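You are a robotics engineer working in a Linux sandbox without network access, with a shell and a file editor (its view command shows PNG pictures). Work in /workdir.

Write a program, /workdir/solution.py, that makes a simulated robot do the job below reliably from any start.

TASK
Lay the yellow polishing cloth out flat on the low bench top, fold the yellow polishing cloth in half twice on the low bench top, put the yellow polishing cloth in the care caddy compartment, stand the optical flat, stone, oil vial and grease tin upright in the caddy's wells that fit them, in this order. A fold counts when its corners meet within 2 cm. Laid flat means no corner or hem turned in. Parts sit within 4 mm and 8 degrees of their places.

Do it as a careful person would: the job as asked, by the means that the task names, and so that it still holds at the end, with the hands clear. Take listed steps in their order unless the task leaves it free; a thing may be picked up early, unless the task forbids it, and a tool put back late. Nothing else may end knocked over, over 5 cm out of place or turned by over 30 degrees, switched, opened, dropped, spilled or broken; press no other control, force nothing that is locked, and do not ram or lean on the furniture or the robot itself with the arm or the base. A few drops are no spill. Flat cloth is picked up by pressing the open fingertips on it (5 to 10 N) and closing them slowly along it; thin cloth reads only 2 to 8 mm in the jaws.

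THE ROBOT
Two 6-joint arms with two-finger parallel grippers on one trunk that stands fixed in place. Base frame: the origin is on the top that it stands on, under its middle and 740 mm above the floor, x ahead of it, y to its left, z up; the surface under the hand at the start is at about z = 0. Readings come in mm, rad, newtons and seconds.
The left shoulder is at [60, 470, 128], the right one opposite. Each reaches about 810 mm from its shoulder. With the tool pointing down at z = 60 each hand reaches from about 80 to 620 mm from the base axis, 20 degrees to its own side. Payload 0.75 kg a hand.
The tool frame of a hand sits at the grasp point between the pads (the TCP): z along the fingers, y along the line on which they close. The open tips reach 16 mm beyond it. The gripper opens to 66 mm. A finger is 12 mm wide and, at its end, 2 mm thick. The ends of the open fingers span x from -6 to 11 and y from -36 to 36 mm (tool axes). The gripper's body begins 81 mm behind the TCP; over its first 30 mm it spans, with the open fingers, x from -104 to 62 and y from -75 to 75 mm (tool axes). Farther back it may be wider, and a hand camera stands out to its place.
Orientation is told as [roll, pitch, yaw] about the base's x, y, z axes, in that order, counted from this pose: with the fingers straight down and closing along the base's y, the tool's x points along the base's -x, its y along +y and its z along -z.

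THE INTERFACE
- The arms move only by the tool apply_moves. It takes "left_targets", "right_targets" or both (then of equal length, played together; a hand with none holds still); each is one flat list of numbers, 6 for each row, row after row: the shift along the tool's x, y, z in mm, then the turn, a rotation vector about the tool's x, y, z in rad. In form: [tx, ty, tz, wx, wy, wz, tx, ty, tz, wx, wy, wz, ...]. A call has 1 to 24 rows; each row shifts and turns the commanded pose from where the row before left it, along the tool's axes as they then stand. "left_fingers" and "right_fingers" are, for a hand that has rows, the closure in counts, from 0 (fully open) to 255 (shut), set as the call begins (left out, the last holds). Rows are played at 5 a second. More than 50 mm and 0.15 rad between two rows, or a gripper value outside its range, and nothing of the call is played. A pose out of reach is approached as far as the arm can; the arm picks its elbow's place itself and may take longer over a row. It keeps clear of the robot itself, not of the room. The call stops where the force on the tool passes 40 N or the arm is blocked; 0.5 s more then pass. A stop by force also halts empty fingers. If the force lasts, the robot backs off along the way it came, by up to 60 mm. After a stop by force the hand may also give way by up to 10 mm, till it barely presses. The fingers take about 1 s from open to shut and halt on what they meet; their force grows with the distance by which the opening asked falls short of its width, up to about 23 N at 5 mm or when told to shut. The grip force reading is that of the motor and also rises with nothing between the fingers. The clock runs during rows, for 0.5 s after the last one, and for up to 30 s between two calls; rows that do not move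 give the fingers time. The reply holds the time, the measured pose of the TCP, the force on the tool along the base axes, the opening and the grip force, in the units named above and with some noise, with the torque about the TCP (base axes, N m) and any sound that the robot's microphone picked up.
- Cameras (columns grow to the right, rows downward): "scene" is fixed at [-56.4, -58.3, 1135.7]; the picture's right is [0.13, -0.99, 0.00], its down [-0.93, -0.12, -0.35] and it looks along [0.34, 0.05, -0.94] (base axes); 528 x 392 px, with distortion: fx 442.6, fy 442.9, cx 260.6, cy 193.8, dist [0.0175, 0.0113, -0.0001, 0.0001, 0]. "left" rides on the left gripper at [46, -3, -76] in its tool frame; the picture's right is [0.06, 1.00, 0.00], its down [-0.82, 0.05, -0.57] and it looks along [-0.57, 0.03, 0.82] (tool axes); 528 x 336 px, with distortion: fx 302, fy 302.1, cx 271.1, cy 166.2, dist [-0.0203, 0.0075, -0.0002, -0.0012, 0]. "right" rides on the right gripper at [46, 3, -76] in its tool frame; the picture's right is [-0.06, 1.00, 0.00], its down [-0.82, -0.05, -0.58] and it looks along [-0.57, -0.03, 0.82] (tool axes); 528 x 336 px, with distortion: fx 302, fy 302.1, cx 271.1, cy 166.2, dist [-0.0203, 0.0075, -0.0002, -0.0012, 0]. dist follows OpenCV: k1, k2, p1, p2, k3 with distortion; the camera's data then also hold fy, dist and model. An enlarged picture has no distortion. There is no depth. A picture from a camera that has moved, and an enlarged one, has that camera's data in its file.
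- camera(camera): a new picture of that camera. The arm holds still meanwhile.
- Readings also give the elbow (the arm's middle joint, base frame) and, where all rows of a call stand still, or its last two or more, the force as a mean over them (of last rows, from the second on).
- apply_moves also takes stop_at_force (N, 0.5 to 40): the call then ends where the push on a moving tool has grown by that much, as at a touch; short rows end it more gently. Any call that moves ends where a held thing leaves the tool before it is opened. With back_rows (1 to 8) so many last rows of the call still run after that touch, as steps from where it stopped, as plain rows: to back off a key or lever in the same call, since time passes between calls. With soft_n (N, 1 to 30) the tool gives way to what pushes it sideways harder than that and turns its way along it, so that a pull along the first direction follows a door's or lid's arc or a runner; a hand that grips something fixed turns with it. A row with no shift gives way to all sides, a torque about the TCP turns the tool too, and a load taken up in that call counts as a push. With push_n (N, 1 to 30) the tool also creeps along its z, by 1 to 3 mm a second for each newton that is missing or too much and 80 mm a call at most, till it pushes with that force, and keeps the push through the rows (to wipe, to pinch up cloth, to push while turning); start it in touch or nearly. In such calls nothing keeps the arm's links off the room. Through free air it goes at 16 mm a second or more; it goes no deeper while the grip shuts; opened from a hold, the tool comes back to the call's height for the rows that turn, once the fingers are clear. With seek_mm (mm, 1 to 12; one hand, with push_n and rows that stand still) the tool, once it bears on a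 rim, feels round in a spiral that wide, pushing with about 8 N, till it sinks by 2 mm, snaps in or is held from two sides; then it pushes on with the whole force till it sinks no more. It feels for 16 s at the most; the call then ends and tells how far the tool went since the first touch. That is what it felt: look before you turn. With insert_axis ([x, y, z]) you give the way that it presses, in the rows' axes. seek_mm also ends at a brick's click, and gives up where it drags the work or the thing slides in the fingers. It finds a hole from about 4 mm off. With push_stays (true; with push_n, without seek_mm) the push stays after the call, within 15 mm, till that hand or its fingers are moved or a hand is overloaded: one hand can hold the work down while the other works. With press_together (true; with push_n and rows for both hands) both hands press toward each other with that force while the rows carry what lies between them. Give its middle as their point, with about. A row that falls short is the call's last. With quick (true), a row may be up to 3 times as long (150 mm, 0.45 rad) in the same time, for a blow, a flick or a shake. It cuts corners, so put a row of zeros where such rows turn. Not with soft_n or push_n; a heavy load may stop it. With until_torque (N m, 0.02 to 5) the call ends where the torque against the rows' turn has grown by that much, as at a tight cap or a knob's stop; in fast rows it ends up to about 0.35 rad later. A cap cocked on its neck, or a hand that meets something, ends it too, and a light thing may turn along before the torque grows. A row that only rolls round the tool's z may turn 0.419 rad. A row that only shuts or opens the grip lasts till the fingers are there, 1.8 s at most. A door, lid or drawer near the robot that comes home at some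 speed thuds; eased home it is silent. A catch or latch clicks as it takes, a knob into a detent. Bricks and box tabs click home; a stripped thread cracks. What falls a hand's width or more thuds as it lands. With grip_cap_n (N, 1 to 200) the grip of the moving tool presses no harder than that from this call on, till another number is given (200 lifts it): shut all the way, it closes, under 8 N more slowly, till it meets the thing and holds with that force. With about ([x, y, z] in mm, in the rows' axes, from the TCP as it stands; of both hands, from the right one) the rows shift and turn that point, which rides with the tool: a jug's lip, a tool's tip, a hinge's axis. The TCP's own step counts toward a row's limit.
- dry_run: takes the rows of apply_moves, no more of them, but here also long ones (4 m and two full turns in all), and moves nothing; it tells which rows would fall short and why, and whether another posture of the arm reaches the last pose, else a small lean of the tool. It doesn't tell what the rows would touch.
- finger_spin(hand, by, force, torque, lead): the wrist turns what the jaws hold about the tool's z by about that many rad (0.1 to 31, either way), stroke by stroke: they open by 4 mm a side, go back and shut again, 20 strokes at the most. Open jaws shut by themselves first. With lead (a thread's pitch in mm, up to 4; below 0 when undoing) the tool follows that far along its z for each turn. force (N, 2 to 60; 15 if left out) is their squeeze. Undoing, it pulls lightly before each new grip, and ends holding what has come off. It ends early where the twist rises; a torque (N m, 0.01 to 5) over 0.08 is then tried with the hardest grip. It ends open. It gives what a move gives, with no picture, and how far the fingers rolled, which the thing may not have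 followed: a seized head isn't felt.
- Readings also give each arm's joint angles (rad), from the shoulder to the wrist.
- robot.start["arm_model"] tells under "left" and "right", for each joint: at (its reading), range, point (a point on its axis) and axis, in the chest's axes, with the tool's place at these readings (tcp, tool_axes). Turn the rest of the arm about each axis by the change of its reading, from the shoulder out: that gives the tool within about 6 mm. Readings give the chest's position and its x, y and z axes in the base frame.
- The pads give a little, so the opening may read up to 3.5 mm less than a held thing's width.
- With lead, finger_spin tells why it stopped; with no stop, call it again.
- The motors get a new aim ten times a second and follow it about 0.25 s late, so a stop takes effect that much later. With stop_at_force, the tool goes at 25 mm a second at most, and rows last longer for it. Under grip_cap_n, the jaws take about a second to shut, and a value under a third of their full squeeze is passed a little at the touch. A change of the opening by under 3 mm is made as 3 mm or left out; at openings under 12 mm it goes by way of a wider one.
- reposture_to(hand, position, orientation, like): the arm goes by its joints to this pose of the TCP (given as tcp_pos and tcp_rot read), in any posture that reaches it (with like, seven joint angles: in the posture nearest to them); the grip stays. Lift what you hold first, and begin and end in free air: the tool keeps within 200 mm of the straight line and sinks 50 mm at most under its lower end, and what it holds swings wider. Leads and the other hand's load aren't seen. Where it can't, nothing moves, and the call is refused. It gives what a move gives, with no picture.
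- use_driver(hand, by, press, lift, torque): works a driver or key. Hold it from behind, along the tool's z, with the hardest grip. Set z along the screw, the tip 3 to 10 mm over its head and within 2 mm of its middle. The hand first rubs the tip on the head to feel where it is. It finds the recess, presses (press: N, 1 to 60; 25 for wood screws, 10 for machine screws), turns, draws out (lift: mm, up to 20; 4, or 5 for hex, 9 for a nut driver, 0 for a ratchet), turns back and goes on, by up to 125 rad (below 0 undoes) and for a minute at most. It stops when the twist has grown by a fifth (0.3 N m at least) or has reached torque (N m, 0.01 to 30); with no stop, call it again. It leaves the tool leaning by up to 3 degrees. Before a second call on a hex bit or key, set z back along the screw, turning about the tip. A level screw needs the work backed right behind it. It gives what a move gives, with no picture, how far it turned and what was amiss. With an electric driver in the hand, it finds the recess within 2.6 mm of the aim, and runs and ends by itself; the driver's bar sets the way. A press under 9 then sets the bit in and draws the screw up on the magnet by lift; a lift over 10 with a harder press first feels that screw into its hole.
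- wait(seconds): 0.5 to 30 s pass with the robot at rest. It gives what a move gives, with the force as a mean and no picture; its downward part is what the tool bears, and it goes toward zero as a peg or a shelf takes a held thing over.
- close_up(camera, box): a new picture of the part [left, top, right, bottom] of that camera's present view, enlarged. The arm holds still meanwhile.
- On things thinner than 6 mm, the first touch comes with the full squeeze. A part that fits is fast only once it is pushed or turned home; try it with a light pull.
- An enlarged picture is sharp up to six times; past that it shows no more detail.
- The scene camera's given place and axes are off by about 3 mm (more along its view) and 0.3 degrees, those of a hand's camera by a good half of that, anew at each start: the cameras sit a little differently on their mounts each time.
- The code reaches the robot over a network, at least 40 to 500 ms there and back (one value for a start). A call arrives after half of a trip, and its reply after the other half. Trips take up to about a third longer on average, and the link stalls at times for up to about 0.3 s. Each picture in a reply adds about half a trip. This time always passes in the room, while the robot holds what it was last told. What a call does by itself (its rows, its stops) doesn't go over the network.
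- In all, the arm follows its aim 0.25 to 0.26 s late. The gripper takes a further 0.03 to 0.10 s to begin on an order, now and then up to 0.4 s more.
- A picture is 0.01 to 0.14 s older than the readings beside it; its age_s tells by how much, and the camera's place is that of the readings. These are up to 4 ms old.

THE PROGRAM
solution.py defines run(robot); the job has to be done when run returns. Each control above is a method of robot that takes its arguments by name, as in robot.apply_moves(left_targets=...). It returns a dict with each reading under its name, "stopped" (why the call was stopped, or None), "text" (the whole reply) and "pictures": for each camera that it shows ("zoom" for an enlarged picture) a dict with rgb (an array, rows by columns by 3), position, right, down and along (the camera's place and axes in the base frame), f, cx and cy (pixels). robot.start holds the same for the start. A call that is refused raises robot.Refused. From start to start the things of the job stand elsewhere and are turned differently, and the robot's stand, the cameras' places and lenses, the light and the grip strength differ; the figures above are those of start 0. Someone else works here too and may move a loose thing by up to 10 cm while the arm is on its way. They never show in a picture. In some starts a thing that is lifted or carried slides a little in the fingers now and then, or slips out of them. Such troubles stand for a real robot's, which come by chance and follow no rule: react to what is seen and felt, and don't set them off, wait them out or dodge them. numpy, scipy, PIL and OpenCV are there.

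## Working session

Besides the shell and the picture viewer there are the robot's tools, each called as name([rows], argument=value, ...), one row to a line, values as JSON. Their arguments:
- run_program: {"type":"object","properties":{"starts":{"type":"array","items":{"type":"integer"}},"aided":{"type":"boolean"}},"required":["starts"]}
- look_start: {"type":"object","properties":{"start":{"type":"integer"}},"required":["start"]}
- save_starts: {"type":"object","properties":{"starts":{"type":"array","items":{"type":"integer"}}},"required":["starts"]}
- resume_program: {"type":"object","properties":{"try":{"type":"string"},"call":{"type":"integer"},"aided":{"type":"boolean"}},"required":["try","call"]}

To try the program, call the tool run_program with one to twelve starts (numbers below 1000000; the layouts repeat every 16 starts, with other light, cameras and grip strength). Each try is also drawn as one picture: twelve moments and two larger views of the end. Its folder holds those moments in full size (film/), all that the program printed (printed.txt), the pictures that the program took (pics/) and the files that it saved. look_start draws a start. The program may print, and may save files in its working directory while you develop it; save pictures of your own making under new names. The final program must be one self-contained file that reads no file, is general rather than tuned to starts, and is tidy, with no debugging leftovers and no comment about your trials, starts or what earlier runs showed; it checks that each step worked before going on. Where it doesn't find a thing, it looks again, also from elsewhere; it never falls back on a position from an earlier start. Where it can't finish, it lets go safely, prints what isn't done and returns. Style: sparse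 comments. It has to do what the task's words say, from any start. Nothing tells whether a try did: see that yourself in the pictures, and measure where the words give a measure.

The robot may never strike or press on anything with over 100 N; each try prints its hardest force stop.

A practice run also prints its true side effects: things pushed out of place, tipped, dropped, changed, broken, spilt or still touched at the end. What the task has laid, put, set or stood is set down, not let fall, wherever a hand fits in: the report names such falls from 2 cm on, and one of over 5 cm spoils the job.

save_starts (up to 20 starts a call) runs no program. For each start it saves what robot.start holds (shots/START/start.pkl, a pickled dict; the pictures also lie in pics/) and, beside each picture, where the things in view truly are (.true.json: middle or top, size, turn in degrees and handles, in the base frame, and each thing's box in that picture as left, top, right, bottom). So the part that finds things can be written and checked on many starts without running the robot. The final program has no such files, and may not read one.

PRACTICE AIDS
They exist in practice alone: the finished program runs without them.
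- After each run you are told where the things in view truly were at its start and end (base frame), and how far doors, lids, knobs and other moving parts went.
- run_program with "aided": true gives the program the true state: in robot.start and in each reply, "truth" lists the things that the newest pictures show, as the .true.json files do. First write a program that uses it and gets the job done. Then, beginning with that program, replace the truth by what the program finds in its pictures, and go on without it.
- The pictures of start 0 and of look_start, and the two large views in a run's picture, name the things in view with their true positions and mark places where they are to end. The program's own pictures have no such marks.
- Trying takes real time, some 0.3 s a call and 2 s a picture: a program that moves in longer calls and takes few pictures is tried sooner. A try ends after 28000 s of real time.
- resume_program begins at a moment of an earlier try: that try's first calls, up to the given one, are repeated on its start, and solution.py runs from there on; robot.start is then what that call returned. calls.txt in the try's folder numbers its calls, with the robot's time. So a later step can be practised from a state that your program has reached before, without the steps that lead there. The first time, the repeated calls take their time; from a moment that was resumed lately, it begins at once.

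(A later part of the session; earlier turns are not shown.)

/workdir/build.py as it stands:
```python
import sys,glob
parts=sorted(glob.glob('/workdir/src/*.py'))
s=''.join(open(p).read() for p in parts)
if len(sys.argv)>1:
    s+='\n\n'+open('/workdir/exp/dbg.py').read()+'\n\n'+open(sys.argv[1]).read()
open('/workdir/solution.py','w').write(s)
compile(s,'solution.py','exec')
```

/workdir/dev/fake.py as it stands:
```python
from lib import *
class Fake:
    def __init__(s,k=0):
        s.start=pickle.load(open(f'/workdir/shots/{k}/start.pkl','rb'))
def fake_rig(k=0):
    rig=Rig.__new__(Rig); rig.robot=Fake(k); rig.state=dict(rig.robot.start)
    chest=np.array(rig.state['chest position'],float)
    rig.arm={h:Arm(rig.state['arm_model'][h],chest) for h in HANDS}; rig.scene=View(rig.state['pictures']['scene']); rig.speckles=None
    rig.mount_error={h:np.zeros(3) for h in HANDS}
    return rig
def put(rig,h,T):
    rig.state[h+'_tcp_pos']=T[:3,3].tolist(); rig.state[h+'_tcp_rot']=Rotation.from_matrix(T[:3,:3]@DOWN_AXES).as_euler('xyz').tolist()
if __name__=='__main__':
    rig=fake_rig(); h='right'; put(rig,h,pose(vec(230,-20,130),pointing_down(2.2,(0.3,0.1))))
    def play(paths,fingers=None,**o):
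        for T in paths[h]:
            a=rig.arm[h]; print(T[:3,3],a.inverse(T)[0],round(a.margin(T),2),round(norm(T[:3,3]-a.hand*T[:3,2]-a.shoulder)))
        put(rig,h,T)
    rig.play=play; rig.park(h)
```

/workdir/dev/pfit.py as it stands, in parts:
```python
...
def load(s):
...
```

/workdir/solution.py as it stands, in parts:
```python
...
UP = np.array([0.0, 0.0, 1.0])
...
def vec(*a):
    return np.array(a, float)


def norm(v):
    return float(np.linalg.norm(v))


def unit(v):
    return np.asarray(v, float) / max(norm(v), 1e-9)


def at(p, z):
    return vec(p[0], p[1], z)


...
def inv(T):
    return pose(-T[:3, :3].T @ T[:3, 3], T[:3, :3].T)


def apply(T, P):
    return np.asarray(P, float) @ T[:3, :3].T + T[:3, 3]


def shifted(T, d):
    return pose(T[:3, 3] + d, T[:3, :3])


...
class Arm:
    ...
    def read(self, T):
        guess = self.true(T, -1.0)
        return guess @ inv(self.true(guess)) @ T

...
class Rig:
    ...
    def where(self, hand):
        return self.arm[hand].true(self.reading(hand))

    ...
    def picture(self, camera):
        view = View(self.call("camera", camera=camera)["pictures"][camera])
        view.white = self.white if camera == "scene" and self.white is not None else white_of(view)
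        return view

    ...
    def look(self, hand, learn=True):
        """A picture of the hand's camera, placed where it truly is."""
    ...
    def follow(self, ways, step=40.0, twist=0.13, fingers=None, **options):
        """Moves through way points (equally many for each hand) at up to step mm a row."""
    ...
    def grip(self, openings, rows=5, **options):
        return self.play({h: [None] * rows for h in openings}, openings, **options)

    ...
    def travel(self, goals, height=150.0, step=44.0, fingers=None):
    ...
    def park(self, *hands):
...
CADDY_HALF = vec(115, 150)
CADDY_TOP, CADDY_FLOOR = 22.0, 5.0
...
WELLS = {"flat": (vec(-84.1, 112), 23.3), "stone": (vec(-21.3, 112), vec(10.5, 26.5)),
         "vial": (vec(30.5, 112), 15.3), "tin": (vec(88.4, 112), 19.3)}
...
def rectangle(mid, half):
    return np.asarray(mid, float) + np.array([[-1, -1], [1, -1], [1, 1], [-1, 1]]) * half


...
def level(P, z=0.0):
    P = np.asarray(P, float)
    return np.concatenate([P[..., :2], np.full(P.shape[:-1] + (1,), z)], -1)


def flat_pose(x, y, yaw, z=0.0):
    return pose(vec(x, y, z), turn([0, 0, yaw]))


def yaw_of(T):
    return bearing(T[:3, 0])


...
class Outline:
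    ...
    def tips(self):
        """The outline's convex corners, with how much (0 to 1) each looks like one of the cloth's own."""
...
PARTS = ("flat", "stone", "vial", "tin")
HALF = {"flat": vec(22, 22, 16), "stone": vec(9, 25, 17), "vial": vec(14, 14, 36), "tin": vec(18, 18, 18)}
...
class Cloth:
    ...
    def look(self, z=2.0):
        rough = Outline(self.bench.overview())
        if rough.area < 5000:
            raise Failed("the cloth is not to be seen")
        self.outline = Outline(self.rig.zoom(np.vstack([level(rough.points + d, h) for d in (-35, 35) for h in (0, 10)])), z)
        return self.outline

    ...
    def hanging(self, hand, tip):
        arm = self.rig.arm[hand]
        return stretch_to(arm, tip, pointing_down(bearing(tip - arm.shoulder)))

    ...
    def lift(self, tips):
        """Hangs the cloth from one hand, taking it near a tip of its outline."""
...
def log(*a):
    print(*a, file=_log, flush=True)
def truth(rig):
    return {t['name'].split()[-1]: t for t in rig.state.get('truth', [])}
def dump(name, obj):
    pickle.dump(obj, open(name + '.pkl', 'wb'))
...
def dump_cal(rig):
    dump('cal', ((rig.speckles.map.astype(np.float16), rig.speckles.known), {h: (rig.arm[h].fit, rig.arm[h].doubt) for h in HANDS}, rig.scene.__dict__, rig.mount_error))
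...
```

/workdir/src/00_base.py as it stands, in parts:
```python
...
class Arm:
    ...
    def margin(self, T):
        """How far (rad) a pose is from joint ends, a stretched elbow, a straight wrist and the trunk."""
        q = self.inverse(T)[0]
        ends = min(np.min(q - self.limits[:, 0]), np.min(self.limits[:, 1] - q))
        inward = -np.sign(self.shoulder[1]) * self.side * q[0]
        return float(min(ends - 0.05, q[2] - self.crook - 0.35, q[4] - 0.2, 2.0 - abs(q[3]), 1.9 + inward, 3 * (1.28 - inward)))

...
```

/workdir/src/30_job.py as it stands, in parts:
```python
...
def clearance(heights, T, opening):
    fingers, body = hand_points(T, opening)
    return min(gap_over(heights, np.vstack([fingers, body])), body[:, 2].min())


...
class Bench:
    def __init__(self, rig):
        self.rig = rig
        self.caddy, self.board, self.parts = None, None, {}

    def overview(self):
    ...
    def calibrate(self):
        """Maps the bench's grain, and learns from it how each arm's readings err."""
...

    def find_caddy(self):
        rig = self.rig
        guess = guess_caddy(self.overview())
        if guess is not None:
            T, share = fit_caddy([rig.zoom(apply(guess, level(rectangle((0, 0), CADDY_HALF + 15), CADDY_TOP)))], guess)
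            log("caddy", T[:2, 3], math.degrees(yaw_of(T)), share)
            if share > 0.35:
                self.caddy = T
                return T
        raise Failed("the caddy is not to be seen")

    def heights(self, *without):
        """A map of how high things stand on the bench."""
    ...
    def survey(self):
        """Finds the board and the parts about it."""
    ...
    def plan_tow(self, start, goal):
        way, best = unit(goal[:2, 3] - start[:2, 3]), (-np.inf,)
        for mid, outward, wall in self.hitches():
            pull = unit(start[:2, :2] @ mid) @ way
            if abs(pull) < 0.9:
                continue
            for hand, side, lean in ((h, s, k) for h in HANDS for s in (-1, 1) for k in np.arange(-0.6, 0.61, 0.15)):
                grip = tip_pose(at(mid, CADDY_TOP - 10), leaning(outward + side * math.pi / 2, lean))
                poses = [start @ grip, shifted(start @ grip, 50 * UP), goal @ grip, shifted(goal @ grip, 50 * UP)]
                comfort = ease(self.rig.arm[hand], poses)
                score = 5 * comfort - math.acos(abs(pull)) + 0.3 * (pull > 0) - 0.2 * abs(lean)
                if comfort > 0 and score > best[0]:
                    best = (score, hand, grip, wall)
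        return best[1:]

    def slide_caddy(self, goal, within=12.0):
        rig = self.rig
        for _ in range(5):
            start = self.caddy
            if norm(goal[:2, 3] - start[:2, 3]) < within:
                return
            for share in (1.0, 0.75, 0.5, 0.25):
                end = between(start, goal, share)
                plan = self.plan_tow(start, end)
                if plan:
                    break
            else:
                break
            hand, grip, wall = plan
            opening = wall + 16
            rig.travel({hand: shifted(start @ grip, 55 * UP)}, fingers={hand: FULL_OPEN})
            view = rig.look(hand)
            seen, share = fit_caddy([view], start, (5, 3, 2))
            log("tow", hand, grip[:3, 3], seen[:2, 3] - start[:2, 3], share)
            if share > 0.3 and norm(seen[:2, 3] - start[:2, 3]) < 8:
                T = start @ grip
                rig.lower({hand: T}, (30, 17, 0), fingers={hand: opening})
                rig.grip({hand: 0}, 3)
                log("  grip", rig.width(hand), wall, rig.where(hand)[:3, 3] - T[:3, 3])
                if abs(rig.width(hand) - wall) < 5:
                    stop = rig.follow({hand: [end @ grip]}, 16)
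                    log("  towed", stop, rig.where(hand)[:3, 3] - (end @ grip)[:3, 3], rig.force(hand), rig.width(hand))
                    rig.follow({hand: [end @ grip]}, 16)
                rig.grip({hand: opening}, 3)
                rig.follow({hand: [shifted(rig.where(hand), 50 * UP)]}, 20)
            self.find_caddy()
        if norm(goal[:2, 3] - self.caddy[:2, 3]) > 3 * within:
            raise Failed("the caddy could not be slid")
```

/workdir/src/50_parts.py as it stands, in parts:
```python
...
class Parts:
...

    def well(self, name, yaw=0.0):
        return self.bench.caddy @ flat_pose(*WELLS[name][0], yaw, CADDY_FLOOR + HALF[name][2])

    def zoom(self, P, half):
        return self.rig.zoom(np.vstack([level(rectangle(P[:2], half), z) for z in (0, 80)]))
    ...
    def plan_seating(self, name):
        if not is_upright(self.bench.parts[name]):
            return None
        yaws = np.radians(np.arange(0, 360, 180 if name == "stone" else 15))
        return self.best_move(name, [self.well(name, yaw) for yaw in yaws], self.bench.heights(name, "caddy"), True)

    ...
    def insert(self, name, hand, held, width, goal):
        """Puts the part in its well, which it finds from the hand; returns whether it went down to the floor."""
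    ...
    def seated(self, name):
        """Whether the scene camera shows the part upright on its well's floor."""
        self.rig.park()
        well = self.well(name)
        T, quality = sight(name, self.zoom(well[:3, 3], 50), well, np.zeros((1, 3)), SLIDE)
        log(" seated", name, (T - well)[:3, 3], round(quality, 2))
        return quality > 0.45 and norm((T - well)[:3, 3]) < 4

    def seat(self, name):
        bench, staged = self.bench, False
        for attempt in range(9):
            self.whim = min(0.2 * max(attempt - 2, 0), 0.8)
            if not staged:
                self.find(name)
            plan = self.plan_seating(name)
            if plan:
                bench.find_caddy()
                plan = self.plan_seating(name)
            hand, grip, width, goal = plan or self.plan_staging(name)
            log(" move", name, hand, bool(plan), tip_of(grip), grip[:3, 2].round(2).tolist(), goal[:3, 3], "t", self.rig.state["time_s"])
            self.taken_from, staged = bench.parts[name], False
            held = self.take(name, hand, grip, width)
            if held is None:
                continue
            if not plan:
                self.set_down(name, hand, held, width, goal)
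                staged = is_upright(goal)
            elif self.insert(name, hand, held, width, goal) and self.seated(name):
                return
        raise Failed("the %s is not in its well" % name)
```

```bash
cd /workdir; ls runs/063_start4 | head -30 | tr '\n' ' '; echo; for s in runs/063_*; do echo $s $(grep -E "^caddy" $s/log.txt | awk '{printf "%s ", $0}' | cut -c1-230); done
```

```text
bench.pkl c00.pkl c00.png c01.pkl c01.png c02.pkl c02.png c03.pkl c03.png c04.pkl c04.png c05.pkl c05.png c06.pkl c06.png c07.pkl c07.png c08.pkl c08.png c09.pkl c09.png c10.pkl c10.png cal.pkl calls.txt f06.pkl f06.png film film.png log.txt 
runs/063_start0 caddy [ 403.7 -161.9] 160.35668253228334 0.8709677419354839 caddy [ 402.7 -454.4] 160.01816548094857 0.8118279569892473
runs/063_start1 caddy [ 435.7 -180.4] 6.249335326833881 0.6612903225806451 caddy [ 406.9 -430.7] 6.894503854669841 0.6532258064516129
runs/063_start11 caddy [ 376.4 -220.8] -73.12674330782416 0.6478494623655914 caddy [ 377. -425.4] -72.5381951622874 0.6048387096774194
runs/063_start12 caddy [ 442.6 -312.5] 10.559202869120922 0.6344086021505376 caddy [ 408.4 -454.4] 10.683260499316683 0.6612903225806451
runs/063_start13 caddy [ 395.6 -163.7] -126.67237100356834 0.6424731182795699 caddy [ 394.8 -522.8] -125.89462299910582 0.771505376344086
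runs/063_start14 caddy [ 359.1 -185.9] -32.87886475616188 0.6639784946236559 caddy [ 377.9 -457.7] -32.38034572978468 0.6478494623655914
runs/063_start15 caddy [380.6 -68. ] -134.08175946014583 0.8629032258064516 caddy [ 368.7 -456.5] -130.88707349954362 0.7258064516129032
runs/063_start3 caddy [ 449.6 -208.1] 10.39131915397088 0.8198924731182796 caddy [ 410.6 -462.5] 10.332973661001777 0.8924731182795699
runs/063_start4 caddy [ 349.6 -208.4] -12.498281719418875 0.6182795698924731 caddy [ 381.1 -516.7] -12.046807041862152 0.6397849462365591
runs/063_start5 caddy [ 378.3 -265. ] -151.67988450964958 0.8602150537634409 caddy [ 377.3 -465.7] -151.66882494457334 0.8467741935483871
runs/063_start6 caddy [ 418.3 -302.3] -83.33083372489313 0.5940860215053764 caddy [ 408.1 -522.8] -82.74858242748168 0.706989247311828
runs/063_start8 caddy [ 426.1 -226.8] 19.41276948416595 0.7849462365591398 caddy [ 408.4 -473. ] 19.556215783472602 0.878419452887538
```

```bash
cd /workdir; python3 - <<'EOF'
p='src/30_job.py'; s=open(p).read()
s=s.replace('''        self.caddy, self.board, self.parts = None, None, {}
''','''        self.caddy, self.home, self.board, self.parts, self.filled = None, None, None, {}, []

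    def well(self, name, yaw=0.0):
        return self.caddy @ flat_pose(*WELLS[name][0], yaw, CADDY_FLOOR + HALF[name][2])
''')
s=s.replace('''    def find_caddy(self):
        rig = self.rig
''','''    def find_caddy(self, touched=False):
        """Finds the caddy. If someone else has moved it, the place where it belongs moves with it."""
        rig = self.rig
''')
s=s.replace('''                self.caddy = T
                return T
''','''                if self.home is None:
                    self.home = T
                elif not touched and norm((T - self.caddy)[:3, 3]) > 12:
                    self.home = flat_pose(*(self.home + T - self.caddy)[:2, 3], yaw_of(self.home) + yaw_of(T) - yaw_of(self.caddy))
                    log("  home moved", self.home[:2, 3])
                self.caddy = T
                self.parts.update({name: self.well(name) for name in self.filled})
                return T
''')
s=s.replace('''        way, best = unit(goal[:2, 3] - start[:2, 3]), (-np.inf,)
''','''        way, heights, best = unit(goal[:2, 3] - start[:2, 3]), self.heights("caddy"), (-np.inf,)
''')
s=s.replace('''                if comfort > 0 and score > best[0]:
                    best = (score, hand, grip, wall)''','''                if comfort > 0 and score > best[0] and clearance(heights, start @ grip, wall + 16) > 4:
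                    best = (score, hand, grip, wall)''')
s=s.replace('''            if share > 0.3 and norm(seen[:2, 3] - start[:2, 3]) < 8:
''','''            touched = share > 0.3 and norm(seen[:2, 3] - start[:2, 3]) < 8
            if touched:
''')
s=s.replace('''                rig.follow({hand: [shifted(rig.where(hand), 50 * UP)]}, 20)
            self.find_caddy()
        if norm(goal[:2, 3] - self.caddy[:2, 3]) > 3 * within:
''','''                rig.follow({hand: [shifted(rig.where(hand), 50 * UP)]}, 20)
            self.find_caddy(touched)
        if norm(place()[:2, 3] - self.caddy[:2, 3]) > 3 * within:
''')
s=s.replace('''    def slide_caddy(self, goal, within=12.0):
        rig = self.rig
        for _ in range(5):
            start = self.caddy
''','''    def slide_caddy(self, place, within=12.0):
        """Tows the caddy by its wall to the pose that place() gives."""
        rig = self.rig
        for _ in range(6):
            start, goal = self.caddy, place()
''')
open(p,'w').write(s)
p='src/50_parts.py'; s=open(p).read()
s=s.replace('''    def well(self, name, yaw=0.0):
        return self.bench.caddy @ flat_pose(*WELLS[name][0], yaw, CADDY_FLOOR + HALF[name][2])

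''','')
s=s.replace("self.well(","self.bench.well(")
s=s.replace('''            elif self.insert(name, hand, held, width, goal) and self.seated(name):
                return
''','''            elif self.insert(name, hand, held, width, goal) and self.seated(name):
                return bench.filled.append(name)
''')
open(p,'w').write(s)
EOF
cat > exp/e47.py <<'EOF'
def aside(bench, cloth):
    T = bench.caddy
    top = apply(T, level(rectangle((0, 0), CADDY_HALF)))[:, 1].max() - T[1, 3]
    return flat_pose(np.clip(T[0, 3], 380, 410), min(T[1, 3], cloth.limit - 500 - top), yaw_of(T))

def report(rig):
    rig.picture('scene'); T = truth(rig); c = T['caddy']; C = flat_pose(*c['centre'][:2], math.radians(c['yaw']))
    return {n: (np.r_[apply(inv(C), vec(*T[n]['centre'])) - at(WELLS[n][0], CADDY_FLOOR + HALF[n][2])].round().astype(int).tolist(), T[n]['tilt']) for n in PARTS if n in T}

def run(robot):
    import traceback
    rig = Rig(robot); bench = Bench(rig)
    bench.calibrate()
    bench.find_caddy()
    bench.survey()
    cloth = Cloth(bench); goal = aside(bench, cloth)
    bench.slide_caddy(lambda: goal); dump_cal(rig)
    for _ in range(4):
        hand = cloth.lift(cloth.look().tips())
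        if hand:
            s = np.sign(rig.arm[hand].shoulder[1])
            rig.travel({hand: cloth.hanging(hand, vec(130, s * 860, 480))}, 480); rig.grip({hand: 66}, 8); rig.park()
            break
    dump('bench', (bench.home, bench.caddy, bench.board, bench.parts, cloth.y)); log('PARTS from call', rig.calls, rig.state['time_s'])
    parts = Parts(bench)
    for name in PARTS:
        try:
            parts.seat(name)
        except Exception as e:
            log('FAILED', name, traceback.format_exc()); print('FAILED', name, e)
        log('DONE', name, rig.calls, rig.state['time_s'])
    bench.find_caddy()
    bench.slide_caddy(lambda: bench.home); rig.park()
    log('END', report(rig), (bench.caddy - bench.home)[:2, 3], rig.state['time_s'])
EOF
python3 build.py exp/e47.py; python3 -c "import ast;ast.parse(open('solution.py').read())"
```

```text
(no output)
```

run_program(starts=[1,3,4,5,6,7,9,10,11,12,13,14], aided=true)

```text
start 1: the program crashed; ended at 170 s after 89 calls; force stops 0; side effects: ck cloth is still touched; picture: runs/064_start1/film.png
truly, at the start (base frame, mm): yellow polishing cloth middle [495.0, 391.0, 22.0], its own corners [[538.0, 412.0, 1.0], [456.0, 480.0, 1.0], [553.0, 392.0, 1.0], [508.0, 238.0, 1.0]], 21% lying open; low bench top top [230.0, -200.0, 0.0], turned 90.0 degrees; care caddy compartment top [440.0, -223.0, 5.0], turned 6.0 degrees; wooden care caddy middle [436.0, -189.0, 11.0], turned 6.0 degrees; round optical flat middle [223.0, 482.0, 34.0], turned -4.0 degrees; red deburring stone middle [230.0, 322.0, 35.0], turned -124.0 degrees; small oil vial middle [331.0, 261.0, 14.0], turned -89.0 degrees; small grease tin middle [342.0, 400.0, 18.0], turned -89.0 degrees; grey care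 kit board middle [256.0, 375.0, 9.0], turned 89.0 degrees
truly, at the end (base frame, mm): yellow polishing cloth middle [196.0, 790.0, 369.0], its own corners [[180.0, 848.0, 248.0], [231.0, 765.0, 177.0], [159.0, 836.0, 418.0], [210.0, 845.0, 533.0]], 9% lying open; low bench top top [230.0, -200.0, 0.0], turned 90.0 degrees; care caddy compartment top [411.0, -478.0, 5.0], turned 7.0 degrees; wooden care caddy middle [407.0, -443.0, 11.0], turned 7.0 degrees; round optical flat middle [223.0, 482.0, 34.0], turned -4.0 degrees; red deburring stone middle [230.0, 322.0, 35.0], turned -124.0 degrees; small oil vial middle [331.0, 261.0, 14.0], turned -89.0 degrees; small grease tin middle [342.0, 400.0, 18.0], turned -89.0 degrees
Traceback (most recent call last):
  File "solution.py", line 2101, in run
    rig.travel({hand: cloth.hanging(hand, vec(130, s * 860, 480))}, 480); rig.grip({hand: 66}, 8); rig.park()
    ~~~~~~~~~~^^^^^^^^^^^^^^^^^^^^^^^^^^^^^^^^^^^^^^^^^^^^^^^^^^^^^^^^^^
  File "solution.py", line 528, in travel
    raise Failed("a hand did not get to its place")
<run_path>.Failed: a hand did not get to its place

start 3: the program crashed; ended at 128 s after 84 calls; force stops 0; side effects: ck cloth is still touched; picture: runs/064_start3/film.png
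truly, at the start (base frame, mm): yellow polishing cloth middle [539.0, 371.0, 20.0], its own corners [[598.0, 403.0, 3.0], [514.0, 431.0, 1.0], [492.0, 428.0, 34.0], [562.0, 249.0, 1.0]], 24% lying open; low bench top top [280.0, -200.0, 0.0], turned 90.0 degrees; care caddy compartment top [460.0, -242.0, 5.0], turned 10.0 degrees; wooden care caddy middle [454.0, -208.0, 11.0], turned 10.0 degrees; round optical flat middle [344.0, 466.0, 34.0], turned 7.0 degrees; red deburring stone middle [331.0, 397.0, 35.0], turned 177.0 degrees; small oil vial middle [162.0, 305.0, 14.0], turned 67.0 degrees; small grease tin middle [323.0, 237.0, 18.0], turned -112.0 degrees; grey care kit board middle [288.0, 359.0, 9.0], turned 68.0 degrees
truly, at the end (base frame, mm): yellow polishing cloth middle [197.0, 789.0, 390.0], its own corners [[198.0, 790.0, 265.0], [196.0, 747.0, 213.0], [265.0, 832.0, 345.0], [208.0, 821.0, 534.0]], 13% lying open; low bench top top [280.0, -200.0, 0.0], turned 90.0 degrees; care caddy compartment top [421.0, -491.0, 5.0], turned 11.0 degrees; wooden care caddy middle [414.0, -457.0, 11.0], turned 11.0 degrees; round optical flat middle [344.0, 466.0, 34.0], turned 7.0 degrees; red deburring stone middle [331.0, 397.0, 35.0], turned 177.0 degrees; small oil vial middle [162.0, 305.0, 14.0], turned 67.0 degrees; small grease tin middle [323.0, 237.0, 18.0], turned -112.0 degrees
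Traceback (most recent call last):
  File "solution.py", line 2101, in run
    rig.travel({hand: cloth.hanging(hand, vec(130, s * 860, 480))}, 480); rig.grip({hand: 66}, 8); rig.park()
    ~~~~~~~~~~^^^^^^^^^^^^^^^^^^^^^^^^^^^^^^^^^^^^^^^^^^^^^^^^^^^^^^^^^^
  File "solution.py", line 528, in travel
    raise Failed("a hand did not get to its place")
<run_path>.Failed: a hand did not get to its place

start 4: the program crashed; ended at 134 s after 80 calls; force stops 0; side effects: ck cloth is still touched; picture: runs/064_start4/film.png
truly, at the start (base frame, mm): yellow polishing cloth middle [447.0, 386.0, 19.0], its own corners [[493.0, 380.0, 1.0], [451.0, 470.0, 1.0], [510.0, 340.0, 1.0], [386.0, 249.0, 1.0]], 22% lying open; low bench top top [180.0, -150.0, 0.0], turned 90.0 degrees; care caddy compartment top [344.0, -243.0, 5.0], turned -13.0 degrees; wooden care caddy middle [352.0, -209.0, 11.0], turned -13.0 degrees; round optical flat middle [231.0, 529.0, 22.0], turned -2.0 degrees; red deburring stone middle [124.0, 329.0, 17.0], turned 177.0 degrees; small oil vial middle [206.0, 187.0, 14.0], turned 173.0 degrees; small grease tin middle [226.0, 366.0, 36.0], turned 158.0 degrees; grey care kit board middle [194.0, 357.0, 9.0], turned 81.0 degrees
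truly, at the end (base frame, mm): yellow polishing cloth middle [199.0, 772.0, 399.0], its own corners [[177.0, 808.0, 323.0], [232.0, 814.0, 488.0], [198.0, 793.0, 295.0], [232.0, 750.0, 216.0]], 11% lying open; low bench top top [180.0, -150.0, 0.0], turned 90.0 degrees; care caddy compartment top [375.0, -552.0, 5.0], turned -12.0 degrees; wooden care caddy middle [382.0, -518.0, 11.0], turned -12.0 degrees; round optical flat middle [231.0, 529.0, 22.0], turned -2.0 degrees; red deburring stone middle [124.0, 329.0, 17.0], turned 177.0 degrees; small oil vial middle [206.0, 187.0, 14.0], turned 173.0 degrees; small grease tin middle [226.0, 366.0, 36.0], turned 158.0 degrees
Traceback (most recent call last):
  File "solution.py", line 2101, in run
    rig.travel({hand: cloth.hanging(hand, vec(130, s * 860, 480))}, 480); rig.grip({hand: 66}, 8); rig.park()
    ~~~~~~~~~~^^^^^^^^^^^^^^^^^^^^^^^^^^^^^^^^^^^^^^^^^^^^^^^^^^^^^^^^^^
  File "solution.py", line 528, in travel
    raise Failed("a hand did not get to its place")
<run_path>.Failed: a hand did not get to its place

start 5: the program crashed; ended at 141 s after 84 calls; force stops 0; side effects: ck cloth is still touched; picture: runs/064_start5/film.png
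truly, at the start (base frame, mm): yellow polishing cloth middle [487.0, 410.0, 19.0], its own corners [[534.0, 423.0, 1.0], [481.0, 524.0, 1.0], [548.0, 390.0, 8.0], [447.0, 286.0, 1.0]], 21% lying open; low bench top top [230.0, -200.0, 0.0], turned 90.0 degrees; care caddy compartment top [359.0, -232.0, 5.0], turned -152.0 degrees; wooden care caddy middle [375.0, -263.0, 11.0], turned -152.0 degrees; round optical flat middle [297.0, 409.0, 25.0], turned 175.0 degrees; red deburring stone middle [246.0, 251.0, 9.0], turned 9.0 degrees; small oil vial middle [178.0, 307.0, 54.0], turned 43.0 degrees; small grease tin middle [205.0, 390.0, 36.0], turned 99.0 degrees; grey care kit board middle [218.0, 356.0, 9.0], turned 70.0 degrees
truly, at the end (base frame, mm): yellow polishing cloth middle [251.0, 845.0, 446.0], its own corners [[283.0, 914.0, 464.0], [171.0, 828.0, 393.0], [228.0, 833.0, 325.0], [301.0, 854.0, 334.0]], 13% lying open; low bench top top [230.0, -200.0, 0.0], turned 90.0 degrees; care caddy compartment top [356.0, -434.0, 5.0], turned -151.0 degrees; wooden care caddy middle [373.0, -464.0, 11.0], turned -151.0 degrees; round optical flat middle [297.0, 409.0, 25.0], turned 175.0 degrees; red deburring stone middle [246.0, 251.0, 9.0], turned 9.0 degrees; small oil vial middle [178.0, 307.0, 54.0], turned 43.0 degrees; small grease tin middle [205.0, 390.0, 36.0], turned 99.0 degrees
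Traceback (most recent call last):
  File "solution.py", line 2101, in run
    rig.travel({hand: cloth.hanging(hand, vec(130, s * 860, 480))}, 480); rig.grip({hand: 66}, 8); rig.park()
    ~~~~~~~~~~^^^^^^^^^^^^^^^^^^^^^^^^^^^^^^^^^^^^^^^^^^^^^^^^^^^^^^^^^^
  File "solution.py", line 528, in travel
    raise Failed("a hand did not get to its place")
<run_path>.Failed: a hand did not get to its place

start 6: the program crashed; ended at 145 s after 79 calls; force stops 0; side effects: ck cloth is still touched; picture: runs/064_start6/film.png
truly, at the start (base frame, mm): yellow polishing cloth middle [459.0, 325.0, 19.0], its own corners [[507.0, 325.0, 1.0], [454.0, 419.0, 1.0], [518.0, 327.0, 14.0], [424.0, 189.0, 1.0]], 21% lying open; low bench top top [230.0, -200.0, 0.0], turned 90.0 degrees; care caddy compartment top [388.0, -300.0, 5.0], turned -84.0 degrees; wooden care caddy middle [423.0, -296.0, 11.0], turned -84.0 degrees; round optical flat middle [293.0, 235.0, 34.0], turned 90.0 degrees; red deburring stone middle [229.0, 221.0, 35.0], turned -28.0 degrees; small oil vial middle [217.0, 145.0, 14.0], turned -70.0 degrees; small grease tin middle [269.0, 310.0, 36.0], turned 144.0 degrees; grey care kit board middle [251.0, 276.0, 9.0], turned 110.0 degrees
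truly, at the end (base frame, mm): yellow polishing cloth middle [209.0, 819.0, 413.0], its own corners [[224.0, 803.0, 259.0], [147.0, 799.0, 430.0], [195.0, 849.0, 493.0], [259.0, 806.0, 250.0]], 11% lying open; low bench top top [230.0, -200.0, 0.0], turned 90.0 degrees; care caddy compartment top [376.0, -522.0, 5.0], turned -83.0 degrees; wooden care caddy middle [411.0, -518.0, 11.0], turned -83.0 degrees; round optical flat middle [293.0, 235.0, 34.0], turned 90.0 degrees; red deburring stone middle [229.0, 221.0, 35.0], turned -28.0 degrees; small oil vial middle [217.0, 145.0, 14.0], turned -70.0 degrees; small grease tin middle [269.0, 310.0, 36.0], turned 144.0 degrees
Traceback (most recent call last):
  File "solution.py", line 2101, in run
    rig.travel({hand: cloth.hanging(hand, vec(130, s * 860, 480))}, 480); rig.grip({hand: 66}, 8); rig.park()
    ~~~~~~~~~~^^^^^^^^^^^^^^^^^^^^^^^^^^^^^^^^^^^^^^^^^^^^^^^^^^^^^^^^^^
  File "solution.py", line 528, in travel
    raise Failed("a hand did not get to its place")
<run_path>.Failed: a hand did not get to its place

start 7: the program crashed; ended at 131 s after 80 calls; force stops 0; side effects: ck cloth is still touched; picture: runs/064_start7/film.png
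truly, at the start (base frame, mm): yellow polishing cloth middle [481.0, 404.0, 17.0], its own corners [[524.0, 398.0, 1.0], [473.0, 495.0, 1.0], [560.0, 425.0, 12.0], [405.0, 276.0, 1.0]], 22% lying open; low bench top top [230.0, -150.0, 0.0], turned 90.0 degrees; care caddy compartment top [348.0, -211.0, 5.0], turned -69.0 degrees; wooden care caddy middle [381.0, -198.0, 11.0], turned -69.0 degrees; round optical flat middle [273.0, 523.0, 34.0], turned 160.0 degrees; red deburring stone middle [248.0, 340.0, 29.0], turned 69.0 degrees; small oil vial middle [398.0, 316.0, 14.0], turned -96.0 degrees; small grease tin middle [389.0, 512.0, 18.0], turned 95.0 degrees; grey care kit board middle [304.0, 427.0, 9.0], turned 89.0 degrees
truly, at the end (base frame, mm): yellow polishing cloth middle [272.0, 825.0, 436.0], its own corners [[297.0, 872.0, 502.0], [229.0, 856.0, 451.0], [262.0, 810.0, 283.0], [277.0, 822.0, 304.0]], 9% lying open; low bench top top [230.0, -150.0, 0.0], turned 90.0 degrees; care caddy compartment top [347.0, -445.0, 5.0], turned -68.0 degrees; wooden care caddy middle [380.0, -432.0, 11.0], turned -68.0 degrees; round optical flat middle [273.0, 523.0, 34.0], turned 160.0 degrees; red deburring stone middle [248.0, 340.0, 29.0], turned 69.0 degrees; small oil vial middle [398.0, 317.0, 14.0], turned -96.0 degrees; small grease tin middle [389.0, 512.0, 18.0], turned 95.0 degrees
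Traceback (most recent call last):
  File "solution.py", line 2101, in run
    rig.travel({hand: cloth.hanging(hand, vec(130, s * 860, 480))}, 480); rig.grip({hand: 66}, 8); rig.park()
    ~~~~~~~~~~^^^^^^^^^^^^^^^^^^^^^^^^^^^^^^^^^^^^^^^^^^^^^^^^^^^^^^^^^^
  File "solution.py", line 528, in travel
    raise Failed("a hand did not get to its place")
<run_path>.Failed: a hand did not get to its place

start 9: the program crashed; ended at 145 s after 82 calls; force stops 0; side effects: ck cloth is still touched; picture: runs/064_start9/film.png
truly, at the start (base frame, mm): yellow polishing cloth middle [509.0, 318.0, 18.0], its own corners [[553.0, 319.0, 1.0], [501.0, 398.0, 1.0], [573.0, 329.0, 5.0], [446.0, 218.0, 1.0]], 22% lying open; low bench top top [230.0, -200.0, 0.0], turned 90.0 degrees; care caddy compartment top [442.0, -281.0, 5.0], turned -8.0 degrees; wooden care caddy middle [447.0, -246.0, 11.0], turned -8.0 degrees; round optical flat middle [258.0, 430.0, 34.0], turned 174.0 degrees; red deburring stone middle [308.0, 295.0, 9.0], turned 164.0 degrees; small oil vial middle [202.0, 218.0, 54.0], turned 142.0 degrees; small grease tin middle [173.0, 361.0, 18.0], turned -105.0 degrees; grey care kit board middle [241.0, 320.0, 9.0], turned 74.0 degrees
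truly, at the end (base frame, mm): yellow polishing cloth middle [234.0, 833.0, 403.0], its own corners [[214.0, 863.0, 259.0], [209.0, 781.0, 232.0], [296.0, 860.0, 430.0], [277.0, 843.0, 436.0]], 9% lying open; low bench top top [230.0, -200.0, 0.0], turned 90.0 degrees; care caddy compartment top [408.0, -515.0, 5.0], turned -8.0 degrees; wooden care caddy middle [412.0, -480.0, 11.0], turned -8.0 degrees; round optical flat middle [258.0, 430.0, 34.0], turned 174.0 degrees; red deburring stone middle [308.0, 295.0, 9.0], turned 164.0 degrees; small oil vial middle [202.0, 218.0, 54.0], turned 142.0 degrees; small grease tin middle [173.0, 361.0, 18.0], turned -105.0 degrees
Traceback (most recent call last):
  File "solution.py", line 2101, in run
    rig.travel({hand: cloth.hanging(hand, vec(130, s * 860, 480))}, 480); rig.grip({hand: 66}, 8); rig.park()
    ~~~~~~~~~~^^^^^^^^^^^^^^^^^^^^^^^^^^^^^^^^^^^^^^^^^^^^^^^^^^^^^^^^^^
  File "solution.py", line 528, in travel
    raise Failed("a hand did not get to its place")
<run_path>.Failed: a hand did not get to its place

start 10: the program crashed; ended at 154 s after 92 calls; force stops 0; side effects: ck cloth is still touched; picture: runs/064_start10/film.png
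truly, at the start (base frame, mm): yellow polishing cloth middle [547.0, 367.0, 21.0], its own corners [[584.0, 370.0, 1.0], [526.0, 456.0, 1.0], [608.0, 385.0, 8.0], [496.0, 216.0, 1.0]], 21% lying open; low bench top top [230.0, -200.0, 0.0], turned 90.0 degrees; care caddy compartment top [353.0, -81.0, 5.0], turned -148.0 degrees; wooden care caddy middle [372.0, -111.0, 11.0], turned -148.0 degrees; round optical flat middle [296.0, 234.0, 34.0], turned 40.0 degrees; red deburring stone middle [199.0, 304.0, 9.0], turned -63.0 degrees; small oil vial middle [297.0, 400.0, 54.0], turned 77.0 degrees; small grease tin middle [234.0, 376.0, 36.0], turned 35.0 degrees; grey care kit board middle [272.0, 359.0, 9.0], turned 91.0 degrees
truly, at the end (base frame, mm): yellow polishing cloth middle [221.0, 829.0, 380.0], its own corners [[241.0, 796.0, 277.0], [208.0, 798.0, 183.0], [273.0, 878.0, 375.0], [217.0, 794.0, 498.0]], 10% lying open; low bench top top [230.0, -200.0, 0.0], turned 90.0 degrees; care caddy compartment top [358.0, -452.0, 5.0], turned -146.0 degrees; wooden care caddy middle [378.0, -481.0, 11.0], turned -146.0 degrees; round optical flat middle [296.0, 234.0, 34.0], turned 40.0 degrees; red deburring stone middle [199.0, 304.0, 9.0], turned -63.0 degrees; small oil vial middle [297.0, 400.0, 54.0], turned 77.0 degrees; small grease tin middle [234.0, 376.0, 36.0], turned 35.0 degrees
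Traceback (most recent call last):
  File "solution.py", line 2101, in run
    rig.travel({hand: cloth.hanging(hand, vec(130, s * 860, 480))}, 480); rig.grip({hand: 66}, 8); rig.park()
    ~~~~~~~~~~^^^^^^^^^^^^^^^^^^^^^^^^^^^^^^^^^^^^^^^^^^^^^^^^^^^^^^^^^^
  File "solution.py", line 528, in travel
    raise Failed("a hand did not get to its place")
<run_path>.Failed: a hand did not get to its place

start 11: the program crashed; ended at 132 s after 86 calls; force stops 0; side effects: ck cloth is still touched; picture: runs/064_start11/film.png
truly, at the start (base frame, mm): yellow polishing cloth middle [522.0, 449.0, 20.0], its own corners [[570.0, 465.0, 1.0], [501.0, 567.0, 1.0], [591.0, 447.0, 1.0], [498.0, 327.0, 1.0]], 21% lying open; low bench top top [230.0, -150.0, 0.0], turned 90.0 degrees; care caddy compartment top [347.0, -239.0, 5.0], turned -73.0 degrees; wooden care caddy middle [381.0, -229.0, 11.0], turned -73.0 degrees; round optical flat middle [204.0, 520.0, 22.0], turned -155.0 degrees; red deburring stone middle [325.0, 322.0, 9.0], turned 34.0 degrees; small oil vial middle [229.0, 326.0, 54.0], turned 146.0 degrees; small grease tin middle [256.0, 382.0, 36.0], turned 87.0 degrees; grey care kit board middle [255.0, 354.0, 9.0], turned 87.0 degrees
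truly, at the end (base frame, mm): yellow polishing cloth middle [240.0, 808.0, 481.0], its own corners [[207.0, 851.0, 475.0], [190.0, 790.0, 471.0], [310.0, 739.0, 394.0], [215.0, 824.0, 346.0]], 9% lying open; low bench top top [230.0, -150.0, 0.0], turned 90.0 degrees; care caddy compartment top [348.0, -445.0, 5.0], turned -73.0 degrees; wooden care caddy middle [381.0, -435.0, 11.0], turned -73.0 degrees; round optical flat middle [204.0, 520.0, 22.0], turned -155.0 degrees; red deburring stone middle [325.0, 322.0, 9.0], turned 34.0 degrees; small oil vial middle [229.0, 326.0, 54.0], turned 146.0 degrees; small grease tin middle [256.0, 382.0, 36.0], turned 87.0 degrees
Traceback (most recent call last):
  File "solution.py", line 2101, in run
    rig.travel({hand: cloth.hanging(hand, vec(130, s * 860, 480))}, 480); rig.grip({hand: 66}, 8); rig.park()
    ~~~~~~~~~~^^^^^^^^^^^^^^^^^^^^^^^^^^^^^^^^^^^^^^^^^^^^^^^^^^^^^^^^^^
  File "solution.py", line 528, in travel
    raise Failed("a hand did not get to its place")
<run_path>.Failed: a hand did not get to its place

start 12: the program crashed; ended at 122 s after 81 calls; force stops 0; side effects: ck cloth is still touched; picture: runs/064_start12/film.png
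truly, at the start (base frame, mm): yellow polishing cloth middle [537.0, 314.0, 21.0], its own corners [[583.0, 315.0, 1.0], [539.0, 408.0, 1.0], [586.0, 314.0, 78.0], [463.0, 174.0, 1.0]], 22% lying open; low bench top top [280.0, -200.0, 0.0], turned 90.0 degrees; care caddy compartment top [452.0, -345.0, 5.0], turned 11.0 degrees; wooden care caddy middle [445.0, -310.0, 11.0], turned 11.0 degrees; round optical flat middle [390.0, 338.0, 22.0], turned -69.0 degrees; red deburring stone middle [284.0, 301.0, 35.0], turned 160.0 degrees; small oil vial middle [398.0, 271.0, 14.0], turned -76.0 degrees; small grease tin middle [293.0, 377.0, 36.0], turned 104.0 degrees; grey care kit board middle [300.0, 350.0, 9.0], turned 104.0 degrees
truly, at the end (base frame, mm): yellow polishing cloth middle [217.0, 815.0, 361.0], its own corners [[240.0, 801.0, 270.0], [171.0, 775.0, 172.0], [263.0, 795.0, 297.0], [244.0, 797.0, 500.0]], 13% lying open; low bench top top [280.0, -200.0, 0.0], turned 90.0 degrees; care caddy compartment top [418.0, -489.0, 5.0], turned 11.0 degrees; wooden care caddy middle [411.0, -455.0, 11.0], turned 11.0 degrees; round optical flat middle [390.0, 338.0, 22.0], turned -69.0 degrees; red deburring stone middle [284.0, 301.0, 35.0], turned 160.0 degrees; small oil vial middle [398.0, 271.0, 14.0], turned -76.0 degrees; small grease tin middle [293.0, 377.0, 36.0], turned 104.0 degrees
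Traceback (most recent call last):
  File "solution.py", line 2101, in run
    rig.travel({hand: cloth.hanging(hand, vec(130, s * 860, 480))}, 480); rig.grip({hand: 66}, 8); rig.park()
    ~~~~~~~~~~^^^^^^^^^^^^^^^^^^^^^^^^^^^^^^^^^^^^^^^^^^^^^^^^^^^^^^^^^^
  File "solution.py", line 528, in travel
    raise Failed("a hand did not get to its place")
<run_path>.Failed: a hand did not get to its place

start 13: the program crashed; ended at 124 s after 88 calls; force stops 0; side effects: ck cloth is still touched; picture: runs/064_start13/film.png
truly, at the start (base frame, mm): yellow polishing cloth middle [487.0, 368.0, 18.0], its own corners [[530.0, 388.0, 1.0], [440.0, 444.0, 1.0], [528.0, 427.0, 6.0], [465.0, 230.0, 1.0]], 22% lying open; low bench top top [230.0, -200.0, 0.0], turned 90.0 degrees; care caddy compartment top [374.0, -143.0, 5.0], turned -127.0 degrees; wooden care caddy middle [402.0, -163.0, 11.0], turned -127.0 degrees; round optical flat middle [306.0, 417.0, 22.0], turned 101.0 degrees; red deburring stone middle [194.0, 228.0, 9.0], turned 41.0 degrees; small oil vial middle [338.0, 328.0, 14.0], turned -78.0 degrees; small grease tin middle [213.0, 377.0, 36.0], turned 155.0 degrees; grey care kit board middle [253.0, 295.0, 9.0], turned 101.0 degrees
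truly, at the end (base frame, mm): yellow polishing cloth middle [210.0, 824.0, 417.0], its own corners [[207.0, 875.0, 298.0], [221.0, 802.0, 231.0], [223.0, 854.0, 422.0], [253.0, 794.0, 478.0]], 10% lying open; low bench top top [230.0, -200.0, 0.0], turned 90.0 degrees; care caddy compartment top [372.0, -504.0, 5.0], turned -126.0 degrees; wooden care caddy middle [400.0, -524.0, 11.0], turned -126.0 degrees; round optical flat middle [306.0, 417.0, 22.0], turned 101.0 degrees; red deburring stone middle [194.0, 228.0, 9.0], turned 41.0 degrees; small oil vial middle [338.0, 328.0, 14.0], turned -78.0 degrees; small grease tin middle [213.0, 377.0, 36.0], turned 155.0 degrees
Traceback (most recent call last):
  File "solution.py", line 2101, in run
    rig.travel({hand: cloth.hanging(hand, vec(130, s * 860, 480))}, 480); rig.grip({hand: 66}, 8); rig.park()
    ~~~~~~~~~~^^^^^^^^^^^^^^^^^^^^^^^^^^^^^^^^^^^^^^^^^^^^^^^^^^^^^^^^^^
  File "solution.py", line 528, in travel
    raise Failed("a hand did not get to its place")
<run_path>.Failed: a hand did not get to its place

start 14: the program crashed; ended at 140 s after 79 calls; force stops 0; side effects: ck cloth is still touched; picture: runs/064_start14/film.png
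truly, at the start (base frame, mm): yellow polishing cloth middle [510.0, 432.0, 19.0], its own corners [[554.0, 440.0, 1.0], [471.0, 527.0, 1.0], [574.0, 477.0, 1.0], [492.0, 295.0, 1.0]], 21% lying open; low bench top top [230.0, -200.0, 0.0], turned 90.0 degrees; care caddy compartment top [348.0, -220.0, 5.0], turned -33.0 degrees; wooden care caddy middle [367.0, -191.0, 11.0], turned -33.0 degrees; round optical flat middle [320.0, 498.0, 22.0], turned 98.0 degrees; red deburring stone middle [282.0, 308.0, 35.0], turned -95.0 degrees; small oil vial middle [341.0, 416.0, 14.0], turned 97.0 degrees; small grease tin middle [218.0, 475.0, 36.0], turned -42.0 degrees; grey care kit board middle [252.0, 386.0, 9.0], turned 99.0 degrees
truly, at the end (base frame, mm): yellow polishing cloth middle [190.0, 776.0, 409.0], its own corners [[220.0, 788.0, 326.0], [203.0, 847.0, 528.0], [184.0, 742.0, 300.0], [158.0, 764.0, 229.0]], 12% lying open; low bench top top [230.0, -200.0, 0.0], turned 90.0 degrees; care caddy compartment top [368.0, -495.0, 5.0], turned -33.0 degrees; wooden care caddy middle [387.0, -465.0, 11.0], turned -33.0 degrees; round optical flat middle [320.0, 498.0, 22.0], turned 98.0 degrees; red deburring stone middle [282.0, 308.0, 35.0], turned -95.0 degrees; small oil vial middle [341.0, 416.0, 14.0], turned 97.0 degrees; small grease tin middle [218.0, 475.0, 36.0], turned -42.0 degrees
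Traceback (most recent call last):
  File "solution.py", line 2101, in run
    rig.travel({hand: cloth.hanging(hand, vec(130, s * 860, 480))}, 480); rig.grip({hand: 66}, 8); rig.park()
    ~~~~~~~~~~^^^^^^^^^^^^^^^^^^^^^^^^^^^^^^^^^^^^^^^^^^^^^^^^^^^^^^^^^^
  File "solution.py", line 528, in travel
    raise Failed("a hand did not get to its place")
<run_path>.Failed: a hand did not get to its place
```

```bash
cd /workdir; tail -12 runs/064_start1/log.txt | cut -c1-420; python3 - <<'EOF'
import pickle,numpy as np
s=pickle.load(open('/workdir/shots/0/start.pkl','rb'))
print(np.round(s['arm_model']['left']['range'],2))
EOF
```

```text
  spot stone [234.6 338.   17. ] 0.96
  spot vial [332.  268.2  14. ] 0.9
  spot tin [343.6 407.2  18. ] 0.57
tow right [ -33.5 -146.7   28. ] [-2.1  1.3] 0.835820895522388
  grip 6.6 6.599999999999994 [-0.3  0.5 -1.2]
  towed None [-0.4  6.3 -2.5] [-3.8  3.8  2.7] 6.6
caddy [ 406.7 -433.1] 6.533505495731779 0.6532258064516129
 lift left [519.8 284.3   0. ]
  pinch [('left', array([-0.9,  0.7,  0.8]), 3.1)]
travel fell short {'left': (array([128.5, 851.4, 493.6]), array([218.3, 838.2, 486.7]))}
travel fell short {'left': (array([128.5, 851.4, 493.6]), array([215.9, 832.1, 512.9]))}
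travel fell short {'left': (array([128.5, 851.4, 493.6]), array([201. , 797.9, 534.2]))}
[[-3.05  3.05]
 [-1.82  1.22]
 [ 0.    0.  ]
 [ 0.03  3.11]
 [-3.05  3.05]
 [-1.83  2.2 ]
 [-3.05  3.05]]
```

```bash
cd /workdir; tail -4 runs/064_start1/calls.txt | cut -c1-300; grep -c . runs/064_start1/calls.txt; grep -h "SHORT" runs/064_start*/log.txt | head -3 | cut -c1-400; cat runs/064_start1/printed.txt | head -5 | cut -c1-200
```

```text
86 164.9 s apply_moves
87 166.8 s apply_moves
88 168.4 s apply_moves
89 170.2 s apply_moves
89
Traceback (most recent call last):
```

```bash
cd /workdir; sed -i 's/1.9 + inward, 3 \* (1.28 - inward)/3 * (1.15 + inward), 3 * (1.28 - inward)/' src/00_base.py; python3 - <<'EOF'
p='exp/e47.py'; s=open(p).read()
s=s.replace("def run(robot):","def main(robot):").replace("vec(130, s * 860, 480)","vec(340, s * 780, 480)")
open(p,'w').write(s)
p='exp/dbg.py'; s=open(p).read()
s+='''
def run(robot):
    import traceback
    try: main(robot)
    except Exception as e:
        log('CRASH', traceback.format_exc()); print('CRASH', e)
'''
open(p,'w').write(s)
EOF
python3 build.py exp/e47.py; cd dev; python3 pplan.py | grep -c FAILED;  python3 pplan.py | grep -o "L [^ ]* ..:.L" | wc -l
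```

```text
0
0
```

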